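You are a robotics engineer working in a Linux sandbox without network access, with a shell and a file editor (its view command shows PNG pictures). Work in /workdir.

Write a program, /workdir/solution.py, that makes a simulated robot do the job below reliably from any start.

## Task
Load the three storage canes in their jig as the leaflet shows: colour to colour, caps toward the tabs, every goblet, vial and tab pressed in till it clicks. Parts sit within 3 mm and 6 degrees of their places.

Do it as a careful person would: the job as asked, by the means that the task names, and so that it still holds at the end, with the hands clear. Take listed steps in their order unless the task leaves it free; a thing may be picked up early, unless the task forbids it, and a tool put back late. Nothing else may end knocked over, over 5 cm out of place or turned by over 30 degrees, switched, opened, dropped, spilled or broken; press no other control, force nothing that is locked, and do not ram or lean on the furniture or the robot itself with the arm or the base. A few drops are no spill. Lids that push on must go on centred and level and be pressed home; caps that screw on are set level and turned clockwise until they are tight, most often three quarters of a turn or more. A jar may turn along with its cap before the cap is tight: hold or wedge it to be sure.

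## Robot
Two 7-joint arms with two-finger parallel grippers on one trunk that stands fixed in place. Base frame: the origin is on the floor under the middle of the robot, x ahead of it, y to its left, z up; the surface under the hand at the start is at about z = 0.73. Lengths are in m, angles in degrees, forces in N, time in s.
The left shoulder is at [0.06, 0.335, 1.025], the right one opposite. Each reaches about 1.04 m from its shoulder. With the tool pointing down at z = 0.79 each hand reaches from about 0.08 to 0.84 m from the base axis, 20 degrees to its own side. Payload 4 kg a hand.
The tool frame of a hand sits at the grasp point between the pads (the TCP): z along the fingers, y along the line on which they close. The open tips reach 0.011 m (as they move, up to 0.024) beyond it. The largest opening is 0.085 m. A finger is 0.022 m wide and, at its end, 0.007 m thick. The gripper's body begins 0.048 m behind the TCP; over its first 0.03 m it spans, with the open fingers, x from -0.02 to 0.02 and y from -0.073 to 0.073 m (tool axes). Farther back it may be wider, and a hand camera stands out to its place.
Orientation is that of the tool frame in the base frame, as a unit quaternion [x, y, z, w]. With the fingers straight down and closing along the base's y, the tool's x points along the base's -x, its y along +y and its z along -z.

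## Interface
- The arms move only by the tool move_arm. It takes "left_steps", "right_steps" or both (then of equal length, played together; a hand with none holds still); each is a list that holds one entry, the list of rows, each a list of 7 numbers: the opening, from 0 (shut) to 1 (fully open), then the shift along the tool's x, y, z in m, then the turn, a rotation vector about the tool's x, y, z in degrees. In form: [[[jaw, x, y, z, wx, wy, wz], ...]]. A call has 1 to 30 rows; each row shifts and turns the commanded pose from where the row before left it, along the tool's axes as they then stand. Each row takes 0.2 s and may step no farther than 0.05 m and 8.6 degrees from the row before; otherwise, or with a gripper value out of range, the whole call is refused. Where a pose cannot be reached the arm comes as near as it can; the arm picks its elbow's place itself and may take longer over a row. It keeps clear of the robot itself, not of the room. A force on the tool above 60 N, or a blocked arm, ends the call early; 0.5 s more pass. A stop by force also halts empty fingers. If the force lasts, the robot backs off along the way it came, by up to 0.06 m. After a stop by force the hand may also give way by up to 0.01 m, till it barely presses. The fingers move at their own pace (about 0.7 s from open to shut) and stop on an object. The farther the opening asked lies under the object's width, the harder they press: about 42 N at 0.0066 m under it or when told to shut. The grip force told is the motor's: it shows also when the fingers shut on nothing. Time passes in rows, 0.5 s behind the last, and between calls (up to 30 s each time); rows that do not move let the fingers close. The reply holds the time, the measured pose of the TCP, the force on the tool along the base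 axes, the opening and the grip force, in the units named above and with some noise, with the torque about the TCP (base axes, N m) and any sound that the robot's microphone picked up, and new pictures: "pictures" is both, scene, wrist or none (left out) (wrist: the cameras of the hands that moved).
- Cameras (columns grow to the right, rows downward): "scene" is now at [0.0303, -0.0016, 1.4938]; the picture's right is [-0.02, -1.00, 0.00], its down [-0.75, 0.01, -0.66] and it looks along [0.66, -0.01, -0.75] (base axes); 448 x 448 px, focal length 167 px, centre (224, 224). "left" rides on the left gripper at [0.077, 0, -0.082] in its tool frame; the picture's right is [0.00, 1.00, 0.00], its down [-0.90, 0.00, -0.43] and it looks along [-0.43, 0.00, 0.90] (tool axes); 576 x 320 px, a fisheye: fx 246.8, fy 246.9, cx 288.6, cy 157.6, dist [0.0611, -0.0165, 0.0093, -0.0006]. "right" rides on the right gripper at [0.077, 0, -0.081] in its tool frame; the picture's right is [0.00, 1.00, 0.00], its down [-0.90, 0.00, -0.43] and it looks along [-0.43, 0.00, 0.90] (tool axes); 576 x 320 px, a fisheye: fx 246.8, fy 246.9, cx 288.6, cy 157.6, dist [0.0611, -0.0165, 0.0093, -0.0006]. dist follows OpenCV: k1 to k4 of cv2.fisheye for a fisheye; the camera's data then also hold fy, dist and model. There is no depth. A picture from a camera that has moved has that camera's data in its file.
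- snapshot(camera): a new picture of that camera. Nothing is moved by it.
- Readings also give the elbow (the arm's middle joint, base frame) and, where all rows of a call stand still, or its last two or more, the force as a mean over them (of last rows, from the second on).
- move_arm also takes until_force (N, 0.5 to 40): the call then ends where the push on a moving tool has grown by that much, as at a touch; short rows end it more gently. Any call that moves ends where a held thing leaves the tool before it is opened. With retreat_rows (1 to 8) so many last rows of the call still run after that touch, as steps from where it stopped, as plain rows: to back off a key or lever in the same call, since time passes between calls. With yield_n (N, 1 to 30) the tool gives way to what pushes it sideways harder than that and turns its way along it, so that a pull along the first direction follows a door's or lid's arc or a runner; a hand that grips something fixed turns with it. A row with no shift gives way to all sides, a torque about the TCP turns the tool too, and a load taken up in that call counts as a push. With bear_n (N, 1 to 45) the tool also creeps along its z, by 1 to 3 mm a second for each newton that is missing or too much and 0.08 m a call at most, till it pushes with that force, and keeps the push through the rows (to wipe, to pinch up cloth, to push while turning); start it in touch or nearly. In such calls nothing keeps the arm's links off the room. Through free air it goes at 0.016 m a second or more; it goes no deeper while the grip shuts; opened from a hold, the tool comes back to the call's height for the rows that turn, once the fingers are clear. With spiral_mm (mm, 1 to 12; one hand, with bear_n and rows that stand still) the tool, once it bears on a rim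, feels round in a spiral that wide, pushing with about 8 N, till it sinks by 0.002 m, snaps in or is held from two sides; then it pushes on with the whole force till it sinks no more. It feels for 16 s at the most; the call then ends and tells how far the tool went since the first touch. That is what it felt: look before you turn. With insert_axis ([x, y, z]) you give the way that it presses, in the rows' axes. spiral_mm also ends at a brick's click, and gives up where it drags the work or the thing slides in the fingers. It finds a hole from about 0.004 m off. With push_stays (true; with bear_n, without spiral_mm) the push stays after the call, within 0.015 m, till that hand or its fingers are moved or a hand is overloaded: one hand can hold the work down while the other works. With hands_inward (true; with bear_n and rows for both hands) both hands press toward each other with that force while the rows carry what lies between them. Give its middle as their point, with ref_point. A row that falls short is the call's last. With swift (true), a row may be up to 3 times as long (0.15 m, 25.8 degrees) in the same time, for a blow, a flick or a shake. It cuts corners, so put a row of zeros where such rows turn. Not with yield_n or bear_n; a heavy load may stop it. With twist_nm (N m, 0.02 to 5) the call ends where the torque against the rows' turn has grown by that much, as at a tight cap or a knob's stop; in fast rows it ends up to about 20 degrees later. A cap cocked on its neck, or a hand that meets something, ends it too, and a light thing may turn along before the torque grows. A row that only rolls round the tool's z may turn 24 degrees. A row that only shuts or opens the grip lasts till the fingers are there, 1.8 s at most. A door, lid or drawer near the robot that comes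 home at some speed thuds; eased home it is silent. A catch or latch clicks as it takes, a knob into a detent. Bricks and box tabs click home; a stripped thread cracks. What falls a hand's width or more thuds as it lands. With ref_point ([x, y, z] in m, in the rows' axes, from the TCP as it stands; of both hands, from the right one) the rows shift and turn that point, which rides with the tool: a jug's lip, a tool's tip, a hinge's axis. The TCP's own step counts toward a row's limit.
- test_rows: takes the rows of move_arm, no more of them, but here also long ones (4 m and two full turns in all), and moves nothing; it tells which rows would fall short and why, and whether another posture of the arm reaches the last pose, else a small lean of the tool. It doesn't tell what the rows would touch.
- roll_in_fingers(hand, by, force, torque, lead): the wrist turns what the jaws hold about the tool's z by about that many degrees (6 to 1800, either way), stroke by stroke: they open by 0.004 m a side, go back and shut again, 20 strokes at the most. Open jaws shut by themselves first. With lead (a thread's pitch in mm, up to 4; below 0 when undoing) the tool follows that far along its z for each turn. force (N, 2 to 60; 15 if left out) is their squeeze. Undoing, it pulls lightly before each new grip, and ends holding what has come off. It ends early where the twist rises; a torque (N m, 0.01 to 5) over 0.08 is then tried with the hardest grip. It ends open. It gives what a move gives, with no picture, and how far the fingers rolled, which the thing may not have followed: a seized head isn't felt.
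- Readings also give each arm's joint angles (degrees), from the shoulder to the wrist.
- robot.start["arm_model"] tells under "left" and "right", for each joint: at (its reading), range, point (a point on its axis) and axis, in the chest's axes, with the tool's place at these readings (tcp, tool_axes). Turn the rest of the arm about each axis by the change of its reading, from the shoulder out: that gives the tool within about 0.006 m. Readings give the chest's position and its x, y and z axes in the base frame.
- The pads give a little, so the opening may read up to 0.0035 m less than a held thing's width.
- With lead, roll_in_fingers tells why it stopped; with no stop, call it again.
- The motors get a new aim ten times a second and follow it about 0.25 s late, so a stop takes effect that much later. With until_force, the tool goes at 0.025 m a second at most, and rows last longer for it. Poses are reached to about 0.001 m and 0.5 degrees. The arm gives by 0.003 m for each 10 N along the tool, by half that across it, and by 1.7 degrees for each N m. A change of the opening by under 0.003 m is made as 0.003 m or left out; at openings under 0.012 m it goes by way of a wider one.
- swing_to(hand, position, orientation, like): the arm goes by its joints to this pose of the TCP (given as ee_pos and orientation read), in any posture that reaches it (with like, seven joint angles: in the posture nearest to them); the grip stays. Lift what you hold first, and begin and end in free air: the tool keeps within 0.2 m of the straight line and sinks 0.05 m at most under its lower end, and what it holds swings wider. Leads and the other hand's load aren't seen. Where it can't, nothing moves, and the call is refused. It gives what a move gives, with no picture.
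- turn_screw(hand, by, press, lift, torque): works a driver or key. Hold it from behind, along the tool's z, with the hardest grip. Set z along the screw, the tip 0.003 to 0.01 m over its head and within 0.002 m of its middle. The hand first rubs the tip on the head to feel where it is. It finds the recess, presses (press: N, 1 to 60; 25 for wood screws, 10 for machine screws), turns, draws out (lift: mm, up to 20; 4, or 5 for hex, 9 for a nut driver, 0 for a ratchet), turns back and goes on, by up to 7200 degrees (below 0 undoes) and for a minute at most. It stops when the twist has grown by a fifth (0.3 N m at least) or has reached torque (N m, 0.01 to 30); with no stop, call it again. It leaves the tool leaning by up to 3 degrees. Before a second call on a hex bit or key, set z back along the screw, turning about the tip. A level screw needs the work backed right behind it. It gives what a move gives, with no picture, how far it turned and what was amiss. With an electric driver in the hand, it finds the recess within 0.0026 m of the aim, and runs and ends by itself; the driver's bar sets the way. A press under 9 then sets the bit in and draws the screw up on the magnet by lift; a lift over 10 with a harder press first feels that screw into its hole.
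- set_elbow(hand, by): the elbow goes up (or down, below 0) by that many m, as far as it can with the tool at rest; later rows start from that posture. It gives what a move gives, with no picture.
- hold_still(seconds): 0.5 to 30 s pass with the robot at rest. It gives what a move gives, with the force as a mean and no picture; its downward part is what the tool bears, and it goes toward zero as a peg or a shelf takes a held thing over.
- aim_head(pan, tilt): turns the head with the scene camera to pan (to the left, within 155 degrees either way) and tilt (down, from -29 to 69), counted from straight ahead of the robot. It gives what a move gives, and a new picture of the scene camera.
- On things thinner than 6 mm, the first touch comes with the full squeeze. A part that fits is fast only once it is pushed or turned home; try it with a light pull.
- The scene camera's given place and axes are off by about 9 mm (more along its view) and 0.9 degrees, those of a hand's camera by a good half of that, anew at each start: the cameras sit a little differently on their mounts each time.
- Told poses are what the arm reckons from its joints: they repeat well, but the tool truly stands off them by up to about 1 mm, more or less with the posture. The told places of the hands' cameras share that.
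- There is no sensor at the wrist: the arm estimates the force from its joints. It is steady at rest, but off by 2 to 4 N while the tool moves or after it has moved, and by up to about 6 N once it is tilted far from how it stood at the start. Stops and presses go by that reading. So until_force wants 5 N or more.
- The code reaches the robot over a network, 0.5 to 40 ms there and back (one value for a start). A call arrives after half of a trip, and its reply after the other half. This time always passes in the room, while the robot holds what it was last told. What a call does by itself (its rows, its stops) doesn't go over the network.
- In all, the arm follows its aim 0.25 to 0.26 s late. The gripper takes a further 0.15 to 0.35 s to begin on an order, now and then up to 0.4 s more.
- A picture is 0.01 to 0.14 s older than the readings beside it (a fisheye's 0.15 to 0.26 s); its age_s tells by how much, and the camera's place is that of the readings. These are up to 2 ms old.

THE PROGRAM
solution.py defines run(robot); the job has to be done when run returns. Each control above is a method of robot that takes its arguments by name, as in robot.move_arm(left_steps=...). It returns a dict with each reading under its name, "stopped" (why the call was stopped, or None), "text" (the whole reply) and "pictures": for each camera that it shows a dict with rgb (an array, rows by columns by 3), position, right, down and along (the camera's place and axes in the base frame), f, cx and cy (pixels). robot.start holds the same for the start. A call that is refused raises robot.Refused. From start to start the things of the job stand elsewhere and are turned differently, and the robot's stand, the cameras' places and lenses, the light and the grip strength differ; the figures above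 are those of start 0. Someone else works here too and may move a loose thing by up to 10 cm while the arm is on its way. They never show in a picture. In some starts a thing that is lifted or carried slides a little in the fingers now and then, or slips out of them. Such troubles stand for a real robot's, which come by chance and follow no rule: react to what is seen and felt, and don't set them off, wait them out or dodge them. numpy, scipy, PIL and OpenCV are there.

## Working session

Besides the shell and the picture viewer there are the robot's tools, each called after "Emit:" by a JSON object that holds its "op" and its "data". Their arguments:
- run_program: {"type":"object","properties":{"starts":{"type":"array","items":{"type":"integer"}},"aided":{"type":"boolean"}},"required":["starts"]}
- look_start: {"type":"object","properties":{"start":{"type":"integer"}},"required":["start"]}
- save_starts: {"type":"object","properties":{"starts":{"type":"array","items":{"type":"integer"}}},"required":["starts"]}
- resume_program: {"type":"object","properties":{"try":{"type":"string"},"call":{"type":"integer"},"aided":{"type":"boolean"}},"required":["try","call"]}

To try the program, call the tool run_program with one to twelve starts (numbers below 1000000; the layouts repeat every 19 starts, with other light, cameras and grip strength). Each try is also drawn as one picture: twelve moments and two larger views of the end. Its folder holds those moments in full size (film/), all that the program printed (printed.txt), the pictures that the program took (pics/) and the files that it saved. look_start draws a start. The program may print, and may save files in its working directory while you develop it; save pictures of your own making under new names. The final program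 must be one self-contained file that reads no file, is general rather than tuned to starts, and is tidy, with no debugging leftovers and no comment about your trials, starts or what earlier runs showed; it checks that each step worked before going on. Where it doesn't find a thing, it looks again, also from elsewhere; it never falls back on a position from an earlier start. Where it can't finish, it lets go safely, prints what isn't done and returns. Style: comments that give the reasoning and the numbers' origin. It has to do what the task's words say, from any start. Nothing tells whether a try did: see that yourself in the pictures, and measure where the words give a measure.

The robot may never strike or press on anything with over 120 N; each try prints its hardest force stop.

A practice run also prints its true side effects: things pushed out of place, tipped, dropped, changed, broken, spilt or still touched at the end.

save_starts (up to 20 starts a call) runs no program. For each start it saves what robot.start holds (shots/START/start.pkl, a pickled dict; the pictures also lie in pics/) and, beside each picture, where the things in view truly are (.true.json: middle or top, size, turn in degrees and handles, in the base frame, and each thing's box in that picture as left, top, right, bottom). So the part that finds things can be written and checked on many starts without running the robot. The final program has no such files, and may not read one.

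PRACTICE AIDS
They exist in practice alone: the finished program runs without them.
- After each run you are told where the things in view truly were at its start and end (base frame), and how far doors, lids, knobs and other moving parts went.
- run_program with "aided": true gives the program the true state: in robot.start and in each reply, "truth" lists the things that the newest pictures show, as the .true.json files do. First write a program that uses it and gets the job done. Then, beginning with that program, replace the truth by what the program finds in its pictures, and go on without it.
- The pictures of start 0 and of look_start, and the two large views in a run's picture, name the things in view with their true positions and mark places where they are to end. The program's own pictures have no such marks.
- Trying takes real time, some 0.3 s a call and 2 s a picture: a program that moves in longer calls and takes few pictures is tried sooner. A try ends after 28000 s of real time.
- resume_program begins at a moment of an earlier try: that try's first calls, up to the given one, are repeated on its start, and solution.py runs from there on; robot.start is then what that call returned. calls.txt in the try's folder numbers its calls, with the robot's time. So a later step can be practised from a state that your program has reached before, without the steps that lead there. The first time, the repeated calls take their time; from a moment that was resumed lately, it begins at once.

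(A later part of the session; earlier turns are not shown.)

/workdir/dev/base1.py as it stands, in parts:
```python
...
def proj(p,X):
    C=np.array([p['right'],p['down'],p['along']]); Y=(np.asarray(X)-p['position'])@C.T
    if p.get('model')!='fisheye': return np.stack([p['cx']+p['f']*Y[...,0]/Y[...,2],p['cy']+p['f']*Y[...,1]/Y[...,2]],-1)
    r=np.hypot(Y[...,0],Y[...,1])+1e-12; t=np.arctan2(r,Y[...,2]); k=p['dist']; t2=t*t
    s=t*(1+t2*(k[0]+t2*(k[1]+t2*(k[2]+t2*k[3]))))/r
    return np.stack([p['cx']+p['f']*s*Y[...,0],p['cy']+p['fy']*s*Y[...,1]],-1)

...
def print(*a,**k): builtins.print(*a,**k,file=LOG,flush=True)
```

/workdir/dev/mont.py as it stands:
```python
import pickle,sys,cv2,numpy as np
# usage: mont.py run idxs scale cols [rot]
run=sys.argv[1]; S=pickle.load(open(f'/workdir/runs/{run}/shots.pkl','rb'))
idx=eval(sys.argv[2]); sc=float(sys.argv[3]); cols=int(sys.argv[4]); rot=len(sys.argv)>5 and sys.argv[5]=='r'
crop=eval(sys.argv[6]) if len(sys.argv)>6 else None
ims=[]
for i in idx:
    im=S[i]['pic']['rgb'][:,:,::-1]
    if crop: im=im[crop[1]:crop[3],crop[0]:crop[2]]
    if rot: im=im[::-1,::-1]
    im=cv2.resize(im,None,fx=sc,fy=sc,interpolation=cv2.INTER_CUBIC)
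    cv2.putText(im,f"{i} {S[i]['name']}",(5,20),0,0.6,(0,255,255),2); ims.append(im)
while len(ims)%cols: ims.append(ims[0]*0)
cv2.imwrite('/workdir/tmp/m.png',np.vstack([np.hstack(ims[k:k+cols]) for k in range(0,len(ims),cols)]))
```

Emit:
{"op": "run_program", "data": {"starts": [3], "aided": true}}

```text
start 3: the program ran to its end; ended at 147 s after 103 calls; force stops 0; side effects: none; picture: runs/006_start3/film.png
truly, at the start (base frame, m): red storage cane middle [0.76, -0.05, 0.748], turned -90.0 degrees; blue storage cane middle [0.68, -0.05, 0.748], turned -90.0 degrees; green storage cane middle [0.72, -0.05, 0.748], turned -90.0 degrees; red straw goblet middle [0.642, -0.412, 0.736], turned 90.0 degrees; red practice vial middle [0.735, 0.249, 0.736], turned -45.0 degrees; red practice vial middle [0.352, 0.095, 0.736], turned 119.0 degrees; red practice vial middle [0.46, 0.028, 0.74], turned 19.0 degrees; red cane tab middle [0.691, -0.245, 0.736], turned 107.0 degrees; blue straw goblet middle [0.406, -0.311, 0.736], turned 40.0 degrees; blue practice vial middle [0.871, 0.233, 0.736], turned 134.0 degrees; blue practice vial middle [0.767, 0.193, 0.736], turned -90.0 degrees; blue practice vial middle [0.564, 0.25, 0.748], turned -4.0 degrees; blue cane tab middle [0.46, -0.405, 0.736], turned -98.0 degrees; green straw goblet middle [0.339, -0.125, 0.736], turned 137.0 degrees; green practice vial middle [0.644, 0.102, 0.736], turned -90.0 degrees; green practice vial middle [0.427, 0.187, 0.736], turned 126.0 degrees
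truly, at the end (base frame, m): red storage cane middle [0.76, -0.05, 0.748], turned -90.0 degrees; blue storage cane middle [0.561, -0.05, 0.758], turned -88.0 degrees; green storage cane middle [0.72, -0.05, 0.748], turned -90.0 degrees; red straw goblet middle [0.642, -0.412, 0.736], turned 90.0 degrees; red practice vial middle [0.735, 0.249, 0.736], turned -45.0 degrees; red practice vial middle [0.561, -0.042, 0.76], turned -90.0 degrees; red practice vial middle [0.46, 0.028, 0.74], turned 19.0 degrees; red cane tab middle [0.691, -0.245, 0.736], turned 107.0 degrees; blue straw goblet middle [0.558, 0.035, 0.758], turned -88.0 degrees; blue practice vial middle [0.871, 0.233, 0.736], turned 134.0 degrees; blue practice vial middle [0.767, 0.193, 0.736], turned -90.0 degrees; blue practice vial middle [0.564, 0.25, 0.748], turned -4.0 degrees; blue cane tab middle [0.46, -0.405, 0.736], turned -98.0 degrees; green straw goblet middle [0.339, -0.125, 0.736], turned 137.0 degrees; green practice vial middle [0.644, 0.102, 0.736], turned -90.0 degrees; green practice vial middle [0.427, 0.187, 0.736], turned 126.0 degrees
```

```bash
cd /workdir; cut -c1-220 runs/006_start3/log.txt | sed 's/right to//' | grep -v ^swing
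```

```text
  [ 0.68  -0.079  0.8  ] err [-0.3  0.2  0. ] 0.23 F [-0.1, 0.1, 0.2] w 0.0276 0.1 t 8.9 
   TRUE blue storage cane [0.68, -0.05, 0.748] -90.0 0
  [ 0.68  -0.079  0.79 ] err [0.2 0.2 0.5] 0.23 F [0.4, 0.0, 0.4] w 0.0276 0.1 t 9.7 
  [ 0.68   -0.079   0.7653] err [ 0.1 -0.4  0.1] 0.23 F [-0.6, 0.6, 0.1] w 0.0276 0.1 t 11.6 
  [ 0.68   -0.079   0.7653] err [ 0.2 -0.1  0.4] 0.23 F [-0.6, 0.3, 0.1] w 0.016 32.5 t 12.7 
  [ 0.68   -0.079   0.7653] err [0.2 0.  0.5] 0.23 F [-0.8, 0.4, -0.1] w 0.016 32.6 t 13.8 
   TRUE blue storage cane [0.68, -0.05, 0.749] -90.0 0
  [ 0.68   -0.079   0.8053] err [ 0.1 -0.1  0.5] 0.16 F [-0.5, 0.8, -0.3] w 0.016 32.4 t 15.2 
   TRUE blue storage cane [0.68, -0.05, 0.788] -90.0 0
  [ 0.56   -0.079   0.7913] err [ 0.2 -0.3 -0.1] 0.18 F [-0.3, 0.2, 0.5] w 0.016 32.6 t 17.2 
   TRUE blue storage cane [0.56, -0.05, 0.774] -90.0 0
  [ 0.56   -0.079   0.7613] err [-0.3  0.1 17.1] 0.23 F [-0.7, 0.8, 1.2] w 0.016 32.9 t 19.8 ["stopped in row 10 (right hand): the force on the tool changed by as much as was asked; the commanded pose now lies on
  [ 0.56   -0.079   0.7784] err [0.1 0.2 0.1] 0.16 F [-0.2, 0.9, 1.0] w 0.016 33.7 t 21.1 
   TRUE blue storage cane [0.56, -0.05, 0.761] -90.0 0
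  [ 0.56   -0.079   0.7784] err [0.1 0.2 0.1] 0.16 F [-0.1, 1.0, 0.8] w 0.028 0.1 t 22.3 
  [ 0.56   -0.079   0.8284] err [-0.1  0.2  0. ] 0.16 F [-0.3, 0.8, -0.1] w 0.028 0.1 t 23.6 
   TRUE blue storage cane [0.559, -0.05, 0.758] -89.0 1
  [ 0.56   -0.079   0.8784] err [-0.1 -0.1 -0.3] 0.16 F [-1.0, 0.1, -0.1] w 0.028 0.1 t 24.6 
   TRUE blue straw goblet [0.406, -0.311, 0.736] 40.0 0
  [ 0.406 -0.311  0.79 ] err [-0.1  0.  -0.2] 0.36 F [-1.1, 1.1, -0.6] w 0.028 0.1 t 40.3 
   TRUE blue straw goblet [0.406, -0.311, 0.736] 40.0 0
  [ 0.406 -0.311  0.78 ] err [-0.6  0.1  0.5] 0.36 F [-1.1, 1.1, 0.1] w 0.028 0.0 t 41.0 
  [ 0.406  -0.311   0.7563] err [ 0.3  0.  -0.4] 0.36 F [-0.9, 0.3, 0.1] w 0.028 0.0 t 42.8 
  [ 0.406  -0.311   0.7563] err [ 0.2  0.  -0.5] 0.36 F [-0.9, 0.3, 0.0] w 0.0124 33.1 t 44.3 
  [ 0.406  -0.311   0.7563] err [ 0.2  0.  -0.5] 0.36 F [-1.0, 0.4, 0.3] w 0.0124 32.8 t 45.4 
   TRUE blue straw goblet [0.406, -0.311, 0.736] 40.0 0
  [ 0.406  -0.311   0.8763] err [-0.1 -0.3  0. ] 0.12 F [-0.1, 1.6, -0.7] w 0.0124 32.9 t 47.2 
   TRUE blue straw goblet [0.406, -0.311, 0.857] 40.0 0
  [0.56   0.0355 0.7943] err [-0.1 -0.2  0.1] 0.2 F [0.2, 1.2, 0.1] w 0.0124 32.4 t 58.7 
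   TRUE blue straw goblet [0.56, 0.035, 0.775] -90.0 0
  [0.56   0.0355 0.7853] err [ 0.4 -0.3 -0.3] 0.23 F [0.5, 0.3, 0.4] w 0.0124 32.3 t 60.7 
  [0.56   0.0355 0.7833] err [ 0.5 -0.4 -0.5] 0.23 F [0.6, 0.1, 0.3] w 0.0124 32.9 t 61.8 
  [0.56   0.0355 0.7813] err [ 0.3 -0.1 -0.4] 0.23 F [0.1, 0.5, -0.1] w 0.0124 32.9 t 62.9 
  [0.56   0.0355 0.7793] err [ 0.3 -0.4 -0.2] 0.23 F [0.6, 0.4, 0.0] w 0.0124 32.6 t 64.0 
  [0.56   0.0355 0.7773] err [ 0.2 -0.   0.8] 0.44 F [-0.4, 0.2, 2.3] w 0.0124 32.8 t 65.2 
  [0.56   0.0355 0.7753] err [0.1 0.1 2.8] 0.42 F [-1.3, -0.5, 5.4] w 0.0124 33.2 t 66.3 
  [0.56   0.0355 0.7733] err [0.1 0.3 4.7] 0.44 F [-2.3, -1.1, 8.1] w 0.0124 33.0 t 67.4 
  [0.56   0.0355 0.7713] err [0.1 0.5 6.5] 0.51 F [-3.4, -2.0, 11.2] w 0.0124 33.0 t 68.6 
  [0.56   0.0355 0.7693] err [0.2 0.6 8.4] 0.55 F [-4.1, -1.7, 14.2] w 0.0124 32.6 t 69.7 
  [0.56   0.0355 0.7673] err [ 0.3  0.6 10.3] 0.5 F [-5.2, -2.9, 17.2] w 0.0124 32.9 t 70.8 
  [0.56   0.0355 0.7653] err [ 0.3  0.6 12.2] 0.67 F [-6.0, -3.7, 20.2] w 0.0124 32.4 t 72.0 
  [0.56   0.0355 0.7633] err [ 0.4  0.6 14.1] 0.67 F [-6.8, -4.1, 21.9] w 0.0124 32.4 t 73.1 
  [0.56   0.0355 0.7613] err [-0.2  0.5 15.6] 0.66 F [-7.9, -4.8, 24.6] w 0.0124 33.2 t 74.2 
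  [0.56   0.0355 0.7593] err [-1.3  0.5 15.8] 0.67 F [-9.3, -5.4, 26.2] w 0.0128 32.7 t 75.3 
  [0.56   0.0355 0.7573] err [-1.2  0.6 17.8] 0.7 F [-10.1, -6.2, 28.5] w 0.0128 32.6 t 76.5 
  [0.56   0.0355 0.7553] err [-1.1  0.6 19.3] 0.67 F [-10.7, -6.9, 30.9] w 0.0128 32.8 t 77.6 
  [0.56   0.0355 0.7533] err [-0.9  0.9 21.2] 0.67 F [-12.2, -7.7, 34.1] w 0.0128 32.1 t 78.8 
  [0.56   0.0355 0.7513] err [-0.9  0.9 23.1] 0.67 F [-12.8, -8.2, 36.0] w 0.0128 32.9 t 79.9 
  [0.56   0.0355 0.7493] err [-0.9  1.  24.9] 0.7 F [-13.8, -9.0, 39.2] w 0.0128 33.1 t 81.0 
  [0.56   0.0355 0.7473] err [-0.8  1.  26.7] 0.7 F [-14.9, -9.8, 42.0] w 0.0128 33.4 t 82.2 
  [0.56   0.0355 0.7453] err [-0.8  0.9 28.5] 0.7 F [-16.3, -10.9, 45.4] w 0.0128 32.9 t 83.3 
   TRUE blue straw goblet [0.559, 0.036, 0.757] -89.0 13
  [0.56   0.0355 0.7738] err [-1.3  0.8  0.4] 0.44 F [-1.8, 0.4, 3.1] w 0.0128 33.0 t 84.0 
  [0.56   0.0355 0.7738] err [-0.3 -0.1 -0.6] 0.37 F [-0.2, 0.1, -0.6] w 0.028 0.0 t 85.2 
  [0.56   0.0355 0.8238] err [-0.5  0.1  0.3] 0.23 F [-0.6, 0.5, 0.3] w 0.028 0.1 t 86.5 
   TRUE blue straw goblet [0.559, 0.036, 0.758] -89.0 14
  [0.56   0.0355 0.8838] err [ 0.  -0.3  0.5] 0.2 F [-0.3, 0.1, -1.2] w 0.028 0.1 t 87.7 
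   TRUE red practice vial [0.352, 0.095, 0.736] 119.0 0
  [0.3496 0.0994 0.79  ] err [ 0.  -0.5  0. ] 0.14 F [-0.4, 0.5, -0.5] w 0.028 0.0 t 102.0 
   TRUE red practice vial [0.352, 0.095, 0.736] 119.0 0
  [0.3496 0.0994 0.78  ] err [ 0.   0.2 -0.1] 0.14 F [0.4, 0.5, 0.4] w 0.028 0.1 t 102.7 
  [0.3496 0.0994 0.7563] err [ 0.1  0.5 -0.2] 0.14 F [-0.5, 1.1, 0.5] w 0.028 0.1 t 104.5 
  [0.3496 0.0994 0.7563] err [ 0.1  0.5 -0.1] 0.14 F [-0.3, 1.2, 0.6] w 0.0124 32.8 t 105.6 
  [0.3496 0.0994 0.7563] err [ 0.1  0.5 -0.1] 0.14 F [-0.4, 1.3, 0.5] w 0.0124 32.7 t 106.7 
   TRUE red practice vial [0.352, 0.095, 0.736] 119.0 0
  [0.3496 0.0994 0.8763] err [-0.4 -0.3  0.1] 0.14 F [0.9, 0.0, 0.2] w 0.0124 32.4 t 108.5 
   TRUE red practice vial [0.352, 0.094, 0.856] 119.0 0
  [ 0.56   -0.046   0.7943] err [-0.2  0.1 -0.1] 0.16 F [0.3, 0.2, -0.1] w 0.0124 32.8 t 119.5 
   TRUE red practice vial [0.56, -0.041, 0.775] -90.0 0
  [ 0.56   -0.046   0.7853] err [0.  0.2 0. ] 0.16 F [0.1, 0.2, 0.2] w 0.0124 32.8 t 121.5 
  [ 0.56   -0.046   0.7833] err [ 0.   0.2 -0.4] 0.16 F [-0.1, 1.0, 0.4] w 0.0124 33.4 t 122.6 
  [ 0.56   -0.046   0.7813] err [-0.1  0.3 -0.3] 0.16 F [-0.1, 0.7, 0.6] w 0.0124 33.1 t 123.7 
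  [ 0.56   -0.046   0.7793] err [ 0.1  0.5 -0.5] 0.16 F [-0.1, 0.7, 0.7] w 0.0124 32.7 t 124.8 
  [ 0.56   -0.046   0.7773] err [0.4 0.7 1.3] 0.2 F [-0.5, 0.2, 3.2] w 0.0124 32.8 t 126.0 
  [ 0.56   -0.046   0.7753] err [0.5 0.7 3.3] 0.26 F [-1.9, -0.4, 7.2] w 0.0124 32.8 t 127.1 
  [ 0.56   -0.046   0.7733] err [0.5 0.7 5.3] 0.27 F [-2.9, 0.2, 10.3] w 0.0124 33.2 t 128.2 
  [ 0.56   -0.046   0.7713] err [0.6 0.8 7.2] 0.26 F [-3.8, -0.3, 13.5] w 0.0124 32.6 t 129.4 
  [ 0.56   -0.046   0.7693] err [0.3 0.6 8.7] 0.23 F [-3.3, -0.3, 14.5] w 0.0124 32.4 t 130.5 
  [ 0.56   -0.046   0.7673] err [ 0.3  0.6 10.7] 0.26 F [-4.7, -1.4, 18.3] w 0.0124 33.4 t 131.6 
  [ 0.56   -0.046   0.7653] err [ 0.3  0.5 12.6] 0.16 F [-5.8, -2.0, 21.4] w 0.0124 32.5 t 132.8 
  [ 0.56   -0.046   0.7633] err [ 0.3  0.5 14.6] 0.26 F [-7.0, -3.0, 24.5] w 0.0124 33.1 t 133.9 
  [ 0.56   -0.046   0.7613] err [ 0.3  0.5 16.6] 0.26 F [-8.4, -4.0, 28.1] w 0.0124 33.3 t 135.0 
  [ 0.56   -0.046   0.7593] err [ 0.4  0.6 18.2] 0.49 F [-9.4, -4.3, 30.6] w 0.0124 33.7 t 136.2 
  [ 0.56   -0.046   0.7573] err [ 1.   1.  19.4] 0.5 F [-9.8, -4.3, 32.3] w 0.012 32.9 t 137.3 
  [ 0.56   -0.046   0.7553] err [ 1.3  1.1 21.2] 0.57 F [-10.8, -5.1, 35.6] w 0.0124 32.6 t 138.4 
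  [ 0.56   -0.046   0.7533] err [ 1.6  1.2 23. ] 0.62 F [-11.5, -5.6, 37.4] w 0.0124 32.3 t 139.6 
  [ 0.56   -0.046   0.7513] err [ 1.8  1.2 24.8] 0.76 F [-11.1, -6.2, 40.2] w 0.0124 32.9 t 140.7 
  [ 0.56   -0.046   0.7493] err [ 2.   1.3 26.7] 0.81 F [-12.1, -6.8, 43.4] w 0.0124 32.7 t 141.8 
  [ 0.56   -0.046   0.7473] err [ 2.3  1.3 28.6] 0.87 F [-13.1, -7.2, 46.2] w 0.0124 32.6 t 142.9 
   TRUE red practice vial [0.562, -0.04, 0.759] -89.0 2
  [ 0.56   -0.046   0.7759] err [0.7 0.4 0.9] 0.23 F [0.4, 0.7, 2.8] w 0.0124 33.1 t 143.7 
  [ 0.56   -0.046   0.7759] err [-0.2 -0.3  0. ] 0.23 F [-0.1, 1.0, 0.3] w 0.028 0.1 t 144.8 
  [ 0.56   -0.046   0.8259] err [ 0.3 -0.2  0.2] 0.23 F [-0.5, 1.7, 0.0] w 0.028 0.0 t 146.2 
   TRUE red practice vial [0.561, -0.042, 0.76] -90.0 1
  [ 0.56   -0.046   0.8859] err [ 0.  -0.2  0.2] 0.23 F [-0.2, -0.6, 1.0] w 0.028 0.1 t 147.3 
```

```bash
cd /workdir; python3 dev/mont.py 006_start3 "[3,4,5,10,12,19]" 1.6 2 r; cp tmp/m.png tmp/m2.png; python3 -c "
import cv2
a=cv2.imread('runs/006_start3/film.png'); cv2.imwrite('tmp/m.png',a[600:])"
```

```text
(no output)
```

View /workdir/tmp/m2.png

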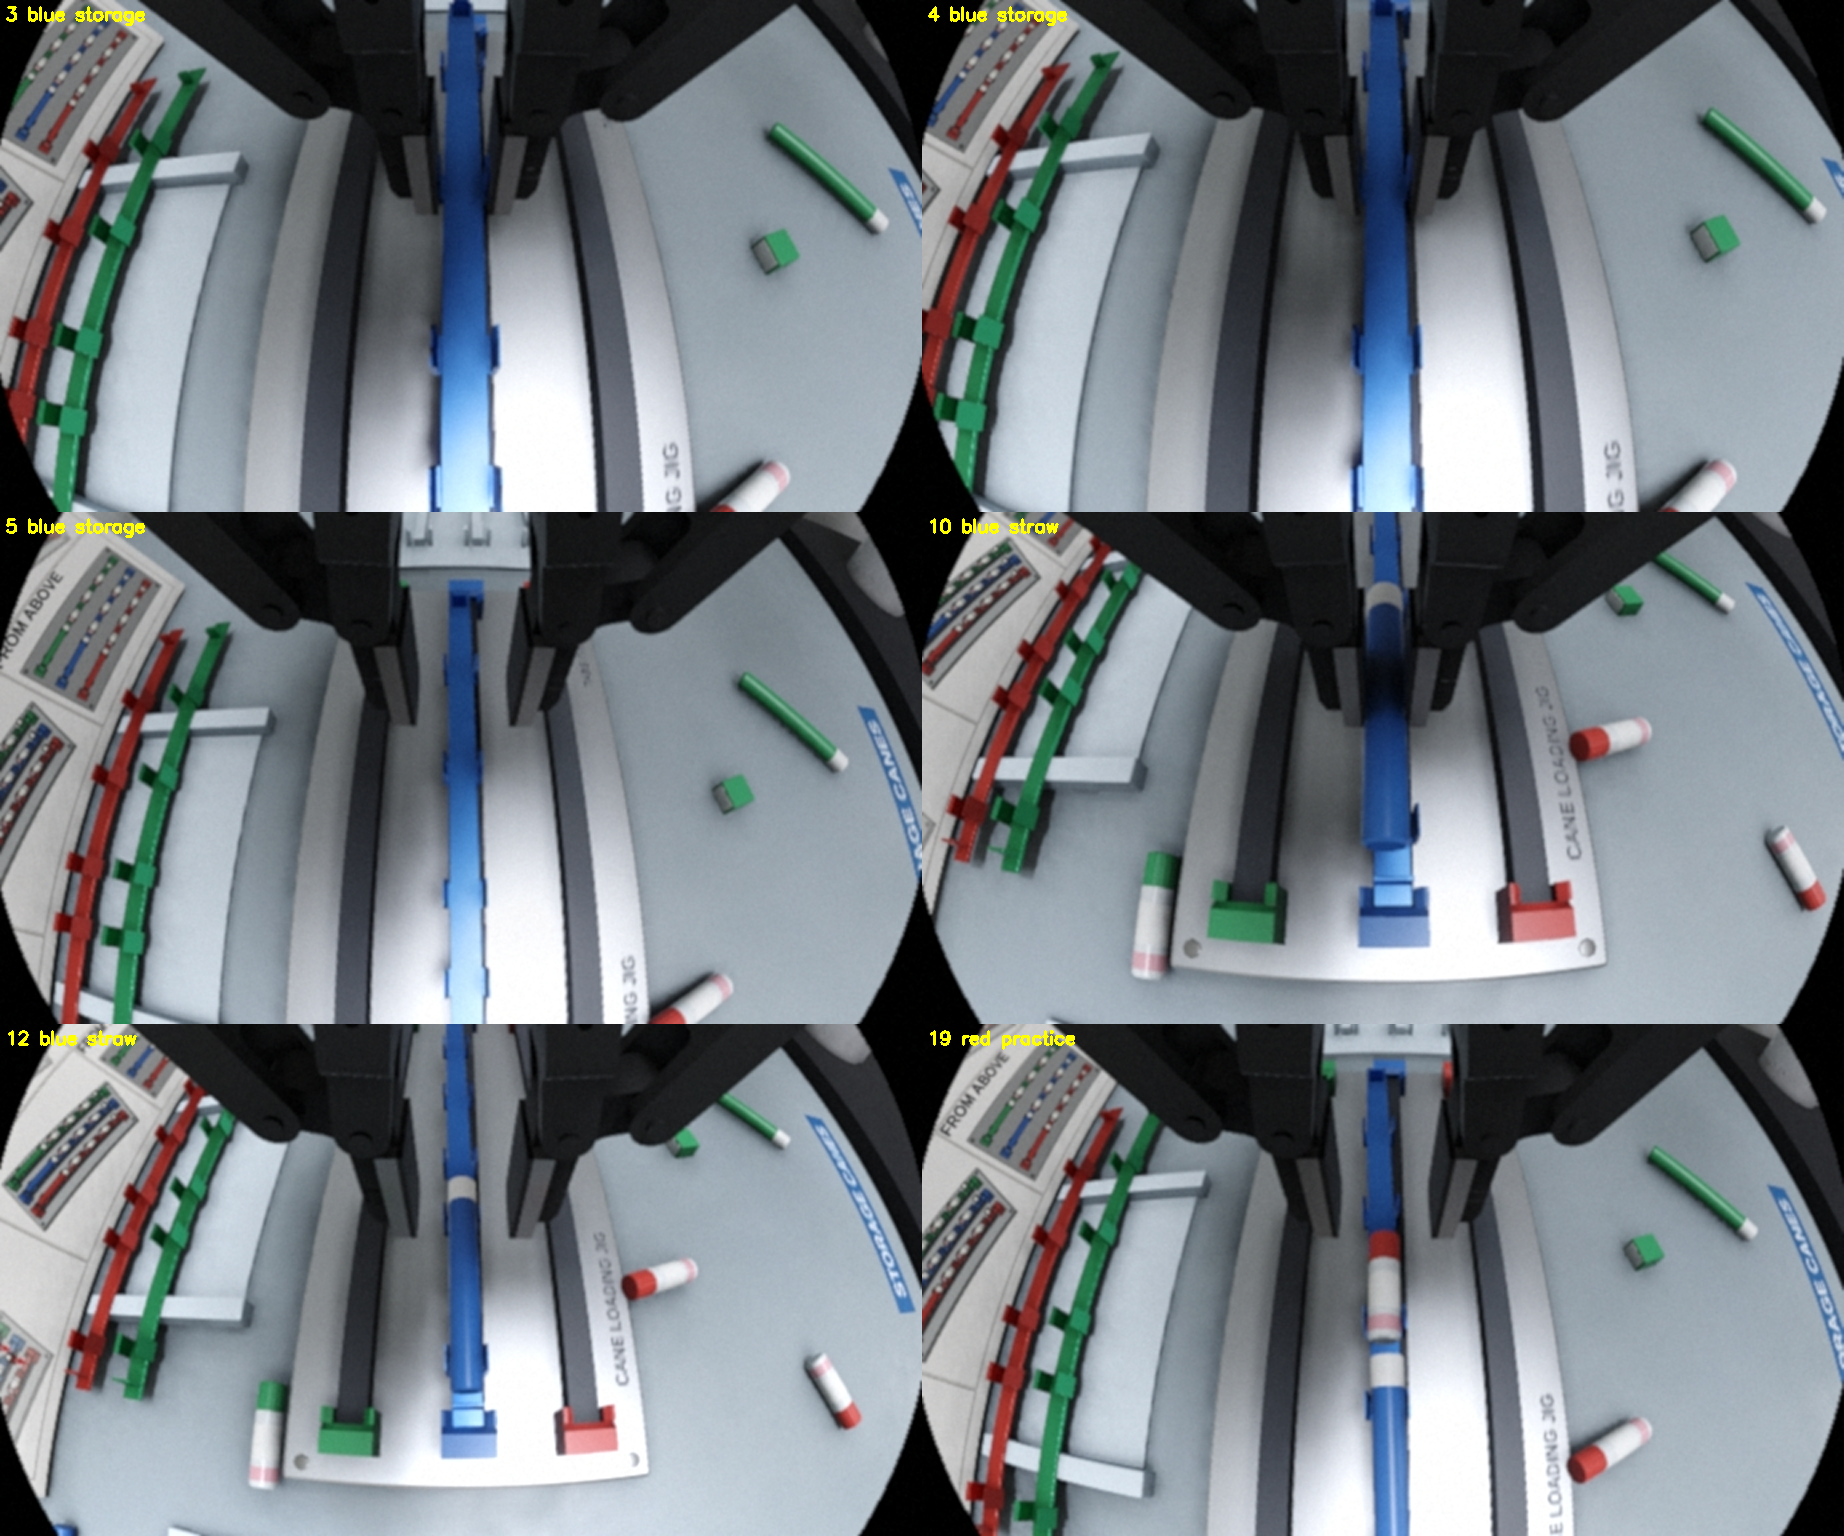

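```bash
mkdir -p /workdir/dev/src && cd /workdir/dev/src && cat > a_basics.py <<'E'
import functools
import itertools
import math

import cv2
import numpy as np
from scipy.spatial import ConvexHull, cKDTree
from scipy.spatial.transform import Rotation

MM = 0.001
BENCH_Z = 0.730                     # height of the bench top, from the task
X, Y, Z = np.eye(3)
RED, BLUE, GREEN, PINK, DARK, OTHER, NOTHING = range(7)
COLOURS = (RED, BLUE, GREEN)        # the leaflet's order
COLOUR_NAME = {RED: "red", BLUE: "blue", GREEN: "green"}


# ---------------------------------------------------------------- rigid poses

def pose(position=(0, 0, 0), axes=np.eye(3)):
    """A 4 x 4 pose from its position and its axes (as columns)."""
    result = np.eye(4)
    result[:3, :3], result[:3, 3] = axes, position
    return result


def turn(axis, degrees):
    """The pose that turns about an axis through the origin."""
    return pose(axes=Rotation.from_rotvec(np.asarray(axis) * degrees, degrees=True).as_matrix())


def shifted(frame, offset):
    """A pose moved by an offset in the base's axes."""
    return pose(offset) @ frame


def inverse(frame):
    return pose(-frame[:3, :3].T @ frame[:3, 3], frame[:3, :3].T)


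def apply(frame, points):
    return points @ frame[:3, :3].T + frame[:3, 3]


def unit(vectors):
    return vectors / (np.linalg.norm(vectors, axis=-1, keepdims=True) + 1e-12)


def angle_between(a, b):
    return math.degrees(math.acos(np.clip(unit(a) @ unit(b), -1, 1)))


def turn_between(a, b):
    """Degrees by which two poses differ in orientation."""
    return math.degrees(Rotation.from_matrix(a[:3, :3].T @ b[:3, :3]).magnitude())


def heading(vector):
    return math.degrees(math.atan2(vector[1], vector[0]))


def laid(position, yaw):
    """A level pose at a position, its x axis at a heading."""
    return pose(position) @ turn(Z, yaw)


def along(position, axis):
    """The pose whose x lies along an axis and whose y is level."""
    axis = unit(axis)
    side = unit(np.cross(Z, axis)) if abs(axis[2]) < 0.999 else Y
    return pose(position, np.column_stack([axis, side, np.cross(axis, side)]))


def ramp(value, low, high):
    """0 at low, 1 at high, straight between them."""
    return np.clip((value - low) / (high - low), 0, 1)

E
cat > b_shapes.py <<'E'

# ---------------------------------------------------------------- shapes

class Solid:
    """A convex piece of one colour, given by its corners in mm."""

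    def __init__(self, corners, colour, rims=False):
        self.corners = np.asarray(corners, float) * MM
        self.colour = colour
        planes = ConvexHull(self.corners).equations
        self.planes = planes[np.unique(planes.round(6) + 0.0, axis=0, return_index=True)[1]]
        self.centre = self.corners.mean(0)
        self.radius = np.linalg.norm(self.corners - self.centre, axis=1).max()
        self.rims = rims            # its square edges border another colour, outline or not

    def edges(self):
        """Each edge as its two ends and the normals of its two faces."""
        on_face = np.abs(self.corners @ self.planes[:, :3].T + self.planes[:, 3]) < 1e-7
        for i, j in itertools.combinations(range(len(self.planes)), 2):
            shared = self.corners[on_face[:, i] & on_face[:, j]]
            if len(shared) == 2:
                yield shared[0], shared[1], self.planes[i, :3], self.planes[j, :3]

    def depth(self, points):
        """About the distance of points from the solid; below zero inside it."""
        return (points @ self.planes[:, :3].T + self.planes[:, 3]).max(-1)


def box(x, y, z, colour, rims=False):
    return Solid(list(itertools.product(x, y, z)), colour, rims)


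def tube(x, radius, colour):
    """A cylinder along x."""
    angles = np.linspace(0, 2 * np.pi, 20, endpoint=False)
    return Solid([(end, radius * math.cos(a), radius * math.sin(a)) for end in x for a in angles],
                 colour, rims=True)


class Shape:
    """A rigid thing made of solids: what a camera sees of it and what a finger may hit."""

    def __init__(self, solids, spacing=1.5 * MM):
        self.solids, self.spacing = solids, spacing
        self.corners = np.vstack([solid.corners for solid in solids])

    @functools.cached_property
    def edge_samples(self):
        """Points on the edges, with each edge's direction, its faces' normals and rim flag."""
        rows = []
        for solid in self.solids:
            for a, b, first, second in solid.edges():
                count = max(1, round(np.linalg.norm(b - a) / self.spacing))
                rim = solid.rims and abs(first @ second) < 0.5
                rows += [(a + (b - a) * (k + 0.5) / count, unit(b - a), first, second, rim)
                         for k in range(count)]
        return tuple(np.array(column) for column in zip(*rows))

    @functools.cached_property
    def skin(self):
        """Points all over the surface, close enough that no finger fits between them."""
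        points = [self.corners, self.edge_samples[0]]
        for solid in self.solids:
            low, high = solid.corners.min(0), solid.corners.max(0)
            axes = [np.linspace(a, b, int((b - a) / (2 * self.spacing)) + 2)
                    for a, b in zip(low, high)]
            grid = np.stack(np.meshgrid(*axes), -1).reshape(-1, 3)
            points.append(grid[np.abs(solid.depth(grid)) < 0.3 * MM])
        points = np.vstack(points)
        return points[np.unique(np.round(points / MM), axis=0, return_index=True)[1]]

    def depth(self, points):
        return np.min([solid.depth(points) for solid in self.solids], axis=0)


def cast(scene, origin, rays):
    """Colour of what each ray meets first in a scene of (shape, pose), and that item's index."""
    nearest = np.full(len(rays), np.inf)
    colour, owner = np.full(len(rays), NOTHING), np.full(len(rays), -1)
    for index, (shape, frame) in enumerate(scene):
        start, local = apply(inverse(frame), origin), rays @ frame[:3, :3]
        for solid in shape.solids:
            to_centre = solid.centre - start
            near = np.flatnonzero(to_centre @ to_centre - (local @ to_centre) ** 2
                                  < solid.radius ** 2)
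            if not len(near):
                continue
            slope = local[near] @ solid.planes[:, :3].T
            slope[np.abs(slope) < 1e-9] = 1e-9
            reach = -(solid.planes[:, :3] @ start + solid.planes[:, 3]) / slope
            enter = np.where(slope < 0, reach, -np.inf).max(1)
            leave = np.where(slope > 0, reach, np.inf).min(1)
            hit = (enter < leave) & (enter > 0) & (enter < nearest[near])
            nearest[near[hit]], colour[near[hit]], owner[near[hit]] = enter[hit], solid.colour, index
    return colour, owner

E
cat > c_models.py <<'E'

# All sizes below are in mm and were measured in close pictures of the hand cameras.
# The jig's frame: origin on the bench under its middle, x along the rails toward
# "TABS THIS END", y away from the robot.
RAIL_Y = {RED: -45, BLUE: 0, GREEN: 45}
RAIL_TOP, PLATE_TOP = 18, 8
CLIPS = (-117, -54, -23, 29, 81)    # along a cane, from its middle
STRIP = 2                           # thickness of a cane's strip


def pocket(end, y, colour):
    """One of a rail's two end blocks: a back wall and two cheeks, all with lead-in slopes."""
    back = [(145.6, PLATE_TOP), (145.6, 22), (149, 29), (157.5, 29), (157.5, PLATE_TOP)]
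    solids = [Solid([(end * x, y + side, z) for x, z in back for side in (-10.5, 10.5)], colour)]
    cheek = [(6.4, PLATE_TOP), (6.4, 21), (9.5, 26), (10.5, 26), (10.5, PLATE_TOP)]
    for side in (-1, 1):
        solids.append(Solid([(end * x, y + side * w, z) for w, z in cheek for x in (139.5, 147)],
                            colour))
    return solids


def jig_shape():
    solids = [box((-172, 172), (-75, 75), (0, PLATE_TOP), OTHER)]
    for colour, y in RAIL_Y.items():
        solids.append(box((-145.6, 145.6), (y - 6, y + 6), (PLATE_TOP, RAIL_TOP), DARK))
        solids += pocket(-1, y, colour) + pocket(1, y, colour)
    return Shape(solids, 2 * MM)


def cane_shape(colour):
    """Origin under the strip's middle, x toward the blade, z up between the clips."""
    solids = [box((-145, 145), (-6, 6), (0, STRIP), colour),
              box((-138.5, -137), (-5, 5), (STRIP, 13), colour),      # the goblet's foot rest
              box((130, 132), (-4, 4), (STRIP, 11), colour)]          # the blade for the tab
    for x, side in itertools.product(CLIPS, (-1, 1)):
        solids.append(box((x - 5, x + 5), (side * 6.3, side * 8), (0, 13), colour))
    return Shape(solids, 2 * MM)


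def goblet_shape(colour):
    """Origin in the middle, x toward the white cap."""
    return Shape([tube((-47.5, 37.5), 6.1, colour), tube((37.5, 47.5), 6.1, OTHER)])


def vial_shape(colour):
    """Origin in the middle, x toward the coloured cap; a pink band lies near the foot."""
    return Shape([tube((10, 23), 6.1, colour), tube((-14, 10), 6.1, OTHER),
                  tube((-20, -14), 6.1, PINK), tube((-23, -20), 6.1, OTHER)])


def tab_shape(colour):
    """Origin in the middle, x along the cane, z from the slot to the white label."""
    return Shape([box((-6, 6), (-8, 8), (-8.5, 8.5), colour),
                  box((-5, 5), (-6.5, 6.5), (8.5, 8.7), OTHER, rims=True)], 1 * MM)


JIG = jig_shape()
SHAPES = {(kind, colour): build(colour) for colour in COLOURS
          for kind, build in (("cane", cane_shape), ("goblet", goblet_shape),
                              ("vial", vial_shape), ("tab", tab_shape))}


def fingertip(opening):
    """How far the tips reach past the TCP: 57 mm links swing them back as they open."""
    return 0.0242 - 0.0525 * (1 - math.sqrt(1 - ((opening / 2 - 0.0047) / 0.057) ** 2))


@functools.lru_cache(maxsize=None)
def gripper_shape(opening_mm):
    """The parts of a gripper that its own camera sees, in the tool's frame."""
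    half, tip = opening_mm / 2, fingertip(opening_mm * MM) / MM
    solids = [box((-20, 20), (-40, 40), (-100, -48), OTHER)]
    for side in (-1, 1):
        links = [(half, tip - 42), (half + 34, tip - 45), (76, -72), (76, -95), (5, -85)]
        solids += [box((-11, 11), (side * half, side * (half + 7.5)), (tip - 42, tip), OTHER),
                   box((-11, 11), (side * (half + 7), side * (half + 14)), (tip - 46, tip - 5), OTHER),
                   Solid([(x, side * y, z) for y, z in links for x in (-19, 19)], OTHER)]
    return Shape(solids)

E
cat > d_vision.py <<'E'

# ---------------------------------------------------------------- cameras

class Camera:
    """What has been learnt of one hand's camera: its true seat on the mount and its colour cast."""

    def __init__(self, picture, tool):
        self.mount = inverse(tool) @ told_place(picture)
        self.error = np.eye(4)
        self.gain = np.ones(3, np.float32)


def told_place(picture):
    axes = np.column_stack([picture["right"], picture["down"], picture["along"]])
    return pose(picture["position"], Rotation.from_matrix(axes).as_matrix())


def likeness(rgb, colour):
    """How much pixels look like a colour, 0 to 1, whether in shade or in a highlight."""
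    r, g, b = rgb[..., 0], rgb[..., 1], rgb[..., 2]
    total = r + g + b + 40
    if colour == RED:
        return ramp((r - np.maximum(g, b)) / total, 0.10, 0.20)
    if colour == GREEN:
        return ramp(np.minimum((g - r) / total, 2.5 * (g - b) / total), 0.05, 0.14)
    if colour == BLUE:
        return ramp(np.minimum((b - r) / total, 2.5 * (b - g) / total), 0.08, 0.17)
    if colour == PINK:
        return ramp((r - g) / total, 0.025, 0.07) * ramp((b - g) / total, -0.04, -0.015)
    return ramp(total, 420, 260)


class View:
    """One fisheye picture with the pose from which it was taken."""

    def __init__(self, picture, camera, opening):
        self.picture, self.camera, self.opening = picture, camera, opening
        self.told = told_place(picture)
        self.tool = self.told @ inverse(camera.mount)
        self.focal = np.array([picture["f"], picture["fy"]])
        self.middle = np.array([picture["cx"], picture["cy"]])

    @property
    def place(self):
        return self.told @ self.camera.error

    @property
    def eye(self):
        return self.place[:3, 3]

    @property
    def fingers(self):
        return gripper_shape(round(self.opening / MM)), self.tool

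    @functools.cached_property
    def rgb(self):
        return self.picture["rgb"].astype(np.float32) * self.camera.gain

    def _stretch(self, angle):
        return 1 + np.polyval(np.append(self.picture["dist"][::-1], 0), angle * angle)

    def project(self, points):
        local = apply(inverse(self.place), points)
        radius = np.hypot(local[..., 0], local[..., 1]) + 1e-12
        angle = np.arctan2(radius, local[..., 2])
        scale = angle * self._stretch(np.minimum(angle, 1.5)) / radius
        return self.middle + self.focal * local[..., :2] * scale[..., None]

    def rays(self, pixels):
        flat = (pixels - self.middle) / self.focal
        radius = np.linalg.norm(flat, axis=-1) + 1e-12
        angle = radius
        for _ in range(6):
            angle = radius / self._stretch(np.minimum(angle, 1.5))
        local = np.concatenate([flat * (np.sin(angle) / radius)[..., None],
                                np.cos(angle)[..., None]], -1)
        return local @ self.place[:3, :3].T

    def on_level(self, pixels, height):
        """Where the rays of pixels meet a level plane."""
        rays = self.rays(pixels)
        return self.eye + rays * ((height - self.eye[2]) / np.minimum(rays[..., 2:], -1e-3))

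    def within(self, pixels, margin=3):
        """Pixels inside the frame and inside the lens's circle, some 275 px in radius."""
        rows, columns = self.picture["rgb"].shape[:2]
        return ((pixels.min(-1) >= margin) & (pixels[..., 0] < columns - margin)
                & (pixels[..., 1] < rows - margin)
                & (np.linalg.norm(pixels - self.middle, axis=-1) < 275 - margin))

    def sees(self, points, scene=()):
        """Which points lie in the picture, behind neither the fingers nor the given scene."""
        flat = points.reshape(-1, 3)
        free = cast([self.fingers, *scene], self.eye, unit(flat - self.eye))[1] < 0
        return (free & self.within(self.project(flat))).reshape(points.shape[:-1])

    def sample(self, pixels, image=None):
        """Interpolated values of the picture, or of a map of its size, at pixels."""
        image = self.rgb if image is None else image
        flat = pixels.reshape(-1, 2).astype(np.float32)
        padded = np.resize(flat, (len(flat) // 1024 + 1, 1024, 2))      # remap limits a row's length
        values = cv2.remap(image, padded, None, cv2.INTER_LINEAR)
        return values.reshape(-1, *image.shape[2:])[:len(flat)].reshape(
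            pixels.shape[:-1] + image.shape[2:])

    def colours_at(self, points):
        return self.sample(self.project(points))


# ---------------------------------------------------------------- fitting shapes to pictures

def outline(view, shape, frame, scene):
    """Where a shape should show colour edges: points, pixels, outward normals, inner colours."""
    points, tangents, first, second, rim = shape.edge_samples
    sight = apply(inverse(frame), view.eye) - points
    keep = rim | (((first * sight).sum(1) > 0) != ((second * sight).sum(1) > 0))
    points, tangents = apply(frame, points[keep]), tangents[keep] @ frame[:3, :3].T
    pixels = view.project(points)
    step = view.project(points + 1e-4 * tangents) - pixels
    normals = unit(step)[:, ::-1] * (1, -1)
    keep = view.within(pixels, 5)
    points, pixels, normals = points[keep], pixels[keep], normals[keep]

    # An edge counts where the model has one colour for 2 px on one side and another on the other.
    probes = pixels[:, None] + np.array([-2, -0.4, 0.4, 2])[:, None] * normals[:, None]
    colour, owner = (a.reshape(-1, 4) for a in cast([(shape, frame), view.fingers, *scene],
                                                    view.eye, view.rays(probes).reshape(-1, 3)))
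    colour = np.where(colour == NOTHING, OTHER, colour)
    rank = np.where(owner == 0, colour, NOTHING)
    flip = rank[:, 2] < rank[:, 1]
    inner = np.minimum(rank[:, 1], rank[:, 2])
    keep = ((colour[:, 0] == colour[:, 1]) & (colour[:, 2] == colour[:, 3])
            & (colour[:, 1] != colour[:, 2]) & (inner < OTHER) & (owner != 1).all(1))
    normals[flip] *= -1
    return points[keep], pixels[keep], normals[keep], inner[keep]


def find_edges(view, pixels, normals, colours, reach):
    """How far along its normal each expected edge truly lies (px), and whether it was found."""
    offsets = np.arange(-reach - 2, reach + 2.1, 0.5)
    line = pixels[:, None] + offsets[:, None] * normals[:, None]
    sideways = normals[:, None, ::-1] * (1, -1)
    profile = sum(view.sample(line + k * sideways) for k in (-0.8, 0, 0.8)) / 3
    like = np.zeros(profile.shape[:2])
    for colour in np.unique(colours):
        like[colours == colour] = likeness(profile[colours == colour], colour)

    # The colour tells which edge it is; the steepest change of the picture tells where it is.
    slope = np.linalg.norm(profile[:, 2:] - profile[:, :-2], axis=2)
    before, here, after = slope[:, 2:-4], slope[:, 3:-3], slope[:, 4:-2]
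    contrast = np.maximum(like[:, :-8], like[:, 1:-7]) - like[:, 8:]
    offsets = offsets[4:-4]
    merit = np.sqrt(here) * contrast * np.exp(-0.5 * (offsets / reach) ** 2)
    merit[(here < before) | (here < after) | (contrast < 0.3)] = 0
    best = merit.argmax(1)
    rows = np.arange(len(best))
    a, b, c = before[rows, best], here[rows, best], after[rows, best]
    peak = np.clip((c - a) / (2 * (2 * b - a - c) + 1e-6), -0.5, 0.5)
    return offsets[best] + 0.5 * peak, merit[rows, best] > 0


def edge_equations(view, shape, frame, scene, reach):
    """Found edge points, the pixel shift per metre of each, their misses, and the number sought."""
    points, pixels, normals, colours = outline(view, shape, frame, scene)
    if not len(points):
        return points, points, np.zeros(0), 0
    miss, found = find_edges(view, pixels, normals, colours, reach)
    gradient = np.stack([((view.project(points + 1e-5 * axis) - pixels) * normals).sum(1) / 1e-5
                         for axis in (X, Y, Z)], 1)
    return points[found], gradient[found], miss[found], len(points)


def motion_jacobian(points, gradient, frame):
    """Pixel shifts for a small shift and turn (m, rad) of points about a frame, in its axes."""
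    return np.hstack([gradient @ frame[:3, :3],
                      np.cross(points - frame[:3, 3], gradient) @ frame[:3, :3]])


def nudge(step):
    return pose(step[:3], Rotation.from_rotvec(step[3:6]).as_matrix())


def spread(mm, degrees):
    """Standard deviations of a pose along and about its own axes, in m and rad."""
    return np.concatenate([np.broadcast_to(mm, 3) * MM, np.radians(np.broadcast_to(degrees, 3))])


def robust_solve(jacobian, miss, sigma, moved, reach):
    """Least squares in which stray edges fade out; sigma ties the sum of steps to the start."""
    step = np.zeros(len(sigma))
    for scale in np.geomspace(max(reach / 2, 0.5), max(reach / 6, 0.35), 5):
        # Neighbouring samples share their errors, so each counts as if good to 1 px only.
        weight = 1 / (1 + ((miss - jacobian @ step) / scale) ** 2) ** 2
        step = np.linalg.solve(jacobian.T @ (jacobian * weight[:, None]) + np.diag(sigma ** -2.0),
                               jacobian.T @ (weight * miss) - moved / sigma ** 2)
    return step


def fit(shape, frame, views, sigma, scene=(), reaches=(8, 5, 3, 2)):
    """Moves a shape till its outline lies on the views' edges; also gives the share that do."""
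    moved, quality = np.zeros(6), 0.0
    for reach in reaches:
        equations = [edge_equations(view, shape, frame, scene, reach) for view in views]
        points, gradient, miss = (np.concatenate([e[k] for e in equations]) for k in range(3))
        if len(miss) < 8:
            return frame, 0.0
        jacobian = motion_jacobian(points, gradient, frame)
        step = robust_solve(jacobian, miss, sigma, moved, reach)
        frame, moved = frame @ nudge(step), moved + step
        quality = np.exp(-0.5 * ((miss - jacobian @ step) / 0.8) ** 2).sum() / sum(
            e[3] for e in equations)
    return frame, quality


def calibrate(camera, jig, views):
    """Fits the jig's place and the camera's seat together, from views turned different ways."""
    sigma = np.concatenate([spread((20, 20, 0.01), (0.01, 0.01, 5)), spread(8, 1)])
    moved, quality = np.zeros(12), 0.0
    for reach in (16, 14, 10, 7, 5, 3, 3):
        rows, misses, sought = [], [], 0
        for view in views:
            points, gradient, miss, count = edge_equations(view, JIG, jig, (), reach)
            rows.append(np.hstack([motion_jacobian(points, gradient, jig),
                                   -motion_jacobian(points, gradient, view.place)]))
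            misses.append(miss)
            sought += count
        jacobian, miss = np.vstack(rows), np.concatenate(misses)
        step = robust_solve(jacobian, miss, sigma, moved, reach)
        jig, camera.error = jig @ nudge(step[:6]), camera.error @ nudge(step[6:])
        moved += step
        quality = (np.abs(miss - jacobian @ step) < 1.5).sum() / max(sought, 1)
    return jig, quality

E
cd /workdir/dev; cat > lib.py <<'E'
import glob,sys,pickle,time
for f in sorted(glob.glob('/workdir/dev/src/*.py')): exec(compile(open(f).read(),f,'exec'))
np.set_printoptions(precision=4, suppress=True, linewidth=200)
def toolpose(rd,h): return pose(rd[h+'_ee_pos'],Rotation.from_quat(rd[h+'_orientation']).as_matrix())
def load_old(run):
    S=pickle.load(open(f'/workdir/runs/{run}/shots.pkl','rb')); cams={}
    for s in S:
        h=s['hand']
        if h not in cams: cams[h]=Camera(s['pic'],toolpose(s['read'],h))
    return [View(s['pic'],cams[s['hand']],s['read'][s['hand']+'_width']) for s in S],cams
def draw(view,items,sc=2,crop=None,gain=1.0,reach=3):
    im=cv2.resize(np.clip(view.rgb*gain,0,255).astype(np.uint8)[:,:,::-1],None,fx=sc,fy=sc,interpolation=cv2.INTER_CUBIC)
    for k,(sh,fr) in enumerate(items):
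        P,px,n,c=outline(view,sh,fr,[it for j,it in enumerate(items) if j!=k])
        if not len(P): continue
        m,f=find_edges(view,px,n,c,reach)
        for p,nn,mm,ff in zip(px,n,m,f):
            q=((p+0.5)*sc-0.5).round().astype(int); cv2.circle(im,tuple(int(v) for v in q),1 if sc>3 else 0,(0,255,255) if ff and abs(mm)<0.8 else (255,0,255),-1)
    if crop is not None:
        u,v=(view.project(np.array(crop[0]))*sc); im=cv2.getRectSubPix(im,(crop[1],crop[2]),(float(int(u)),float(int(v))))
    return im
def mont(ims,cols,name='/workdir/tmp/m.png'):
    ims=list(ims)
    while len(ims)%cols: ims.append(ims[0]*0)
    cv2.imwrite(name,np.vstack([np.hstack(ims[k:k+cols]) for k in range(0,len(ims),cols)]))
def ps(T): return '%s ypr %s'%(np.round(T[:3,3]*1000,1),np.round(Rotation.from_matrix(T[:3,:3]).as_euler('ZYX',degrees=True),2))
def es(T): return '%s rot %s'%(np.round(T[:3,3]*1000,2),np.round(Rotation.from_matrix(T[:3,:3]).as_rotvec(degrees=True),2))
E
python3 - <<'E'
from lib import *
V,cams=load_old('004_start0')
t=time.time()
jig,q=calibrate(cams['right'],laid((0.612,-0.052,0.73),-90),V[:10]); print(ps(jig),q,es(cams['right'].error),time.time()-t)
for i in list(range(17))+[22,26]:
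    f,q=fit(JIG,jig,[V[i]],spread(3,1),reaches=(4,3,2)); print(i,round(q,2),es(inverse(jig)@f))
mont([draw(V[i],[(JIG,fit(JIG,jig,[V[i]],spread(3,1),reaches=(4,3,2))[0])],6,(apply(jig,np.array(p)),600,400),1.3) for i,p in ((5,(.148,-.045,.02)),(5,(.148,0,.02)),(6,(-.148,0,.02)),(8,(.148,0,.02)),(2,(-.148,0,.02)),(20,(.148,0.045,.02)))],3)
E
```

```text
[607.5 -49.7 730. ] ypr [-90.05   0.     0.  ] 0.6320296227725064 [-2.81 -2.1   9.15] rot [ 0.05  0.05 -0.46] 0.851569414138794
0 0.74 [0.27 0.01 1.36] rot [ 0.17 -0.18  0.04]
1 0.68 [3.87 0.06 1.51] rot [ 0.1   0.07 -0.03]
2 0.39 [ 1.23 -0.11 -0.4 ] rot [-0.17 -0.22  0.09]
3 0.68 [-0.33  0.   -0.13] rot [0.29 0.04 0.03]
4 0.62 [-2.62  0.04  1.44] rot [-0.45 -0.01  0.06]
5 0.78 [ 0.31 -0.13 -0.61] rot [ 0.08 -0.16  0.07]
6 0.36 [ 1.18 -0.05 -0.46] rot [ 0.18 -0.07 -0.01]
7 0.56 [-2.1  -0.04  1.47] rot [-0.21  0.26 -0.05]
8 0.57 [-0.45  0.18  0.05] rot [ 0.34  0.1  -0.11]
9 0.24 [0.71 0.13 0.38] rot [ 0.9   0.05 -0.01]
10 0.54 [-0.06  1.7  -1.82] rot [-0.23  0.03 -0.17]
11 0.48 [-0.71  1.4  -1.77] rot [-0.23  0.02 -0.09]
12 0.49 [-0.68  1.19 -1.91] rot [-0.27  0.09 -0.12]
13 0.65 [ 0.35 -0.53 -3.32] rot [-0.9  -0.14  0.09]
14 0.64 [ 0.65  0.29 -2.73] rot [-0.61  0.03 -0.08]
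15 0.69 [ 0.06  1.3  -1.58] rot [-0.54 -0.01  0.03]
16 0.73 [-0.68  1.48 -1.22] rot [-0.44  0.04  0.02]
22 0.71 [ 1.5  -1.09  1.09] rot [-0.22  0.2   0.17]
26 0.78 [ 0.08 -1.24  1.06] rot [-0.09  0.14  0.09]
```

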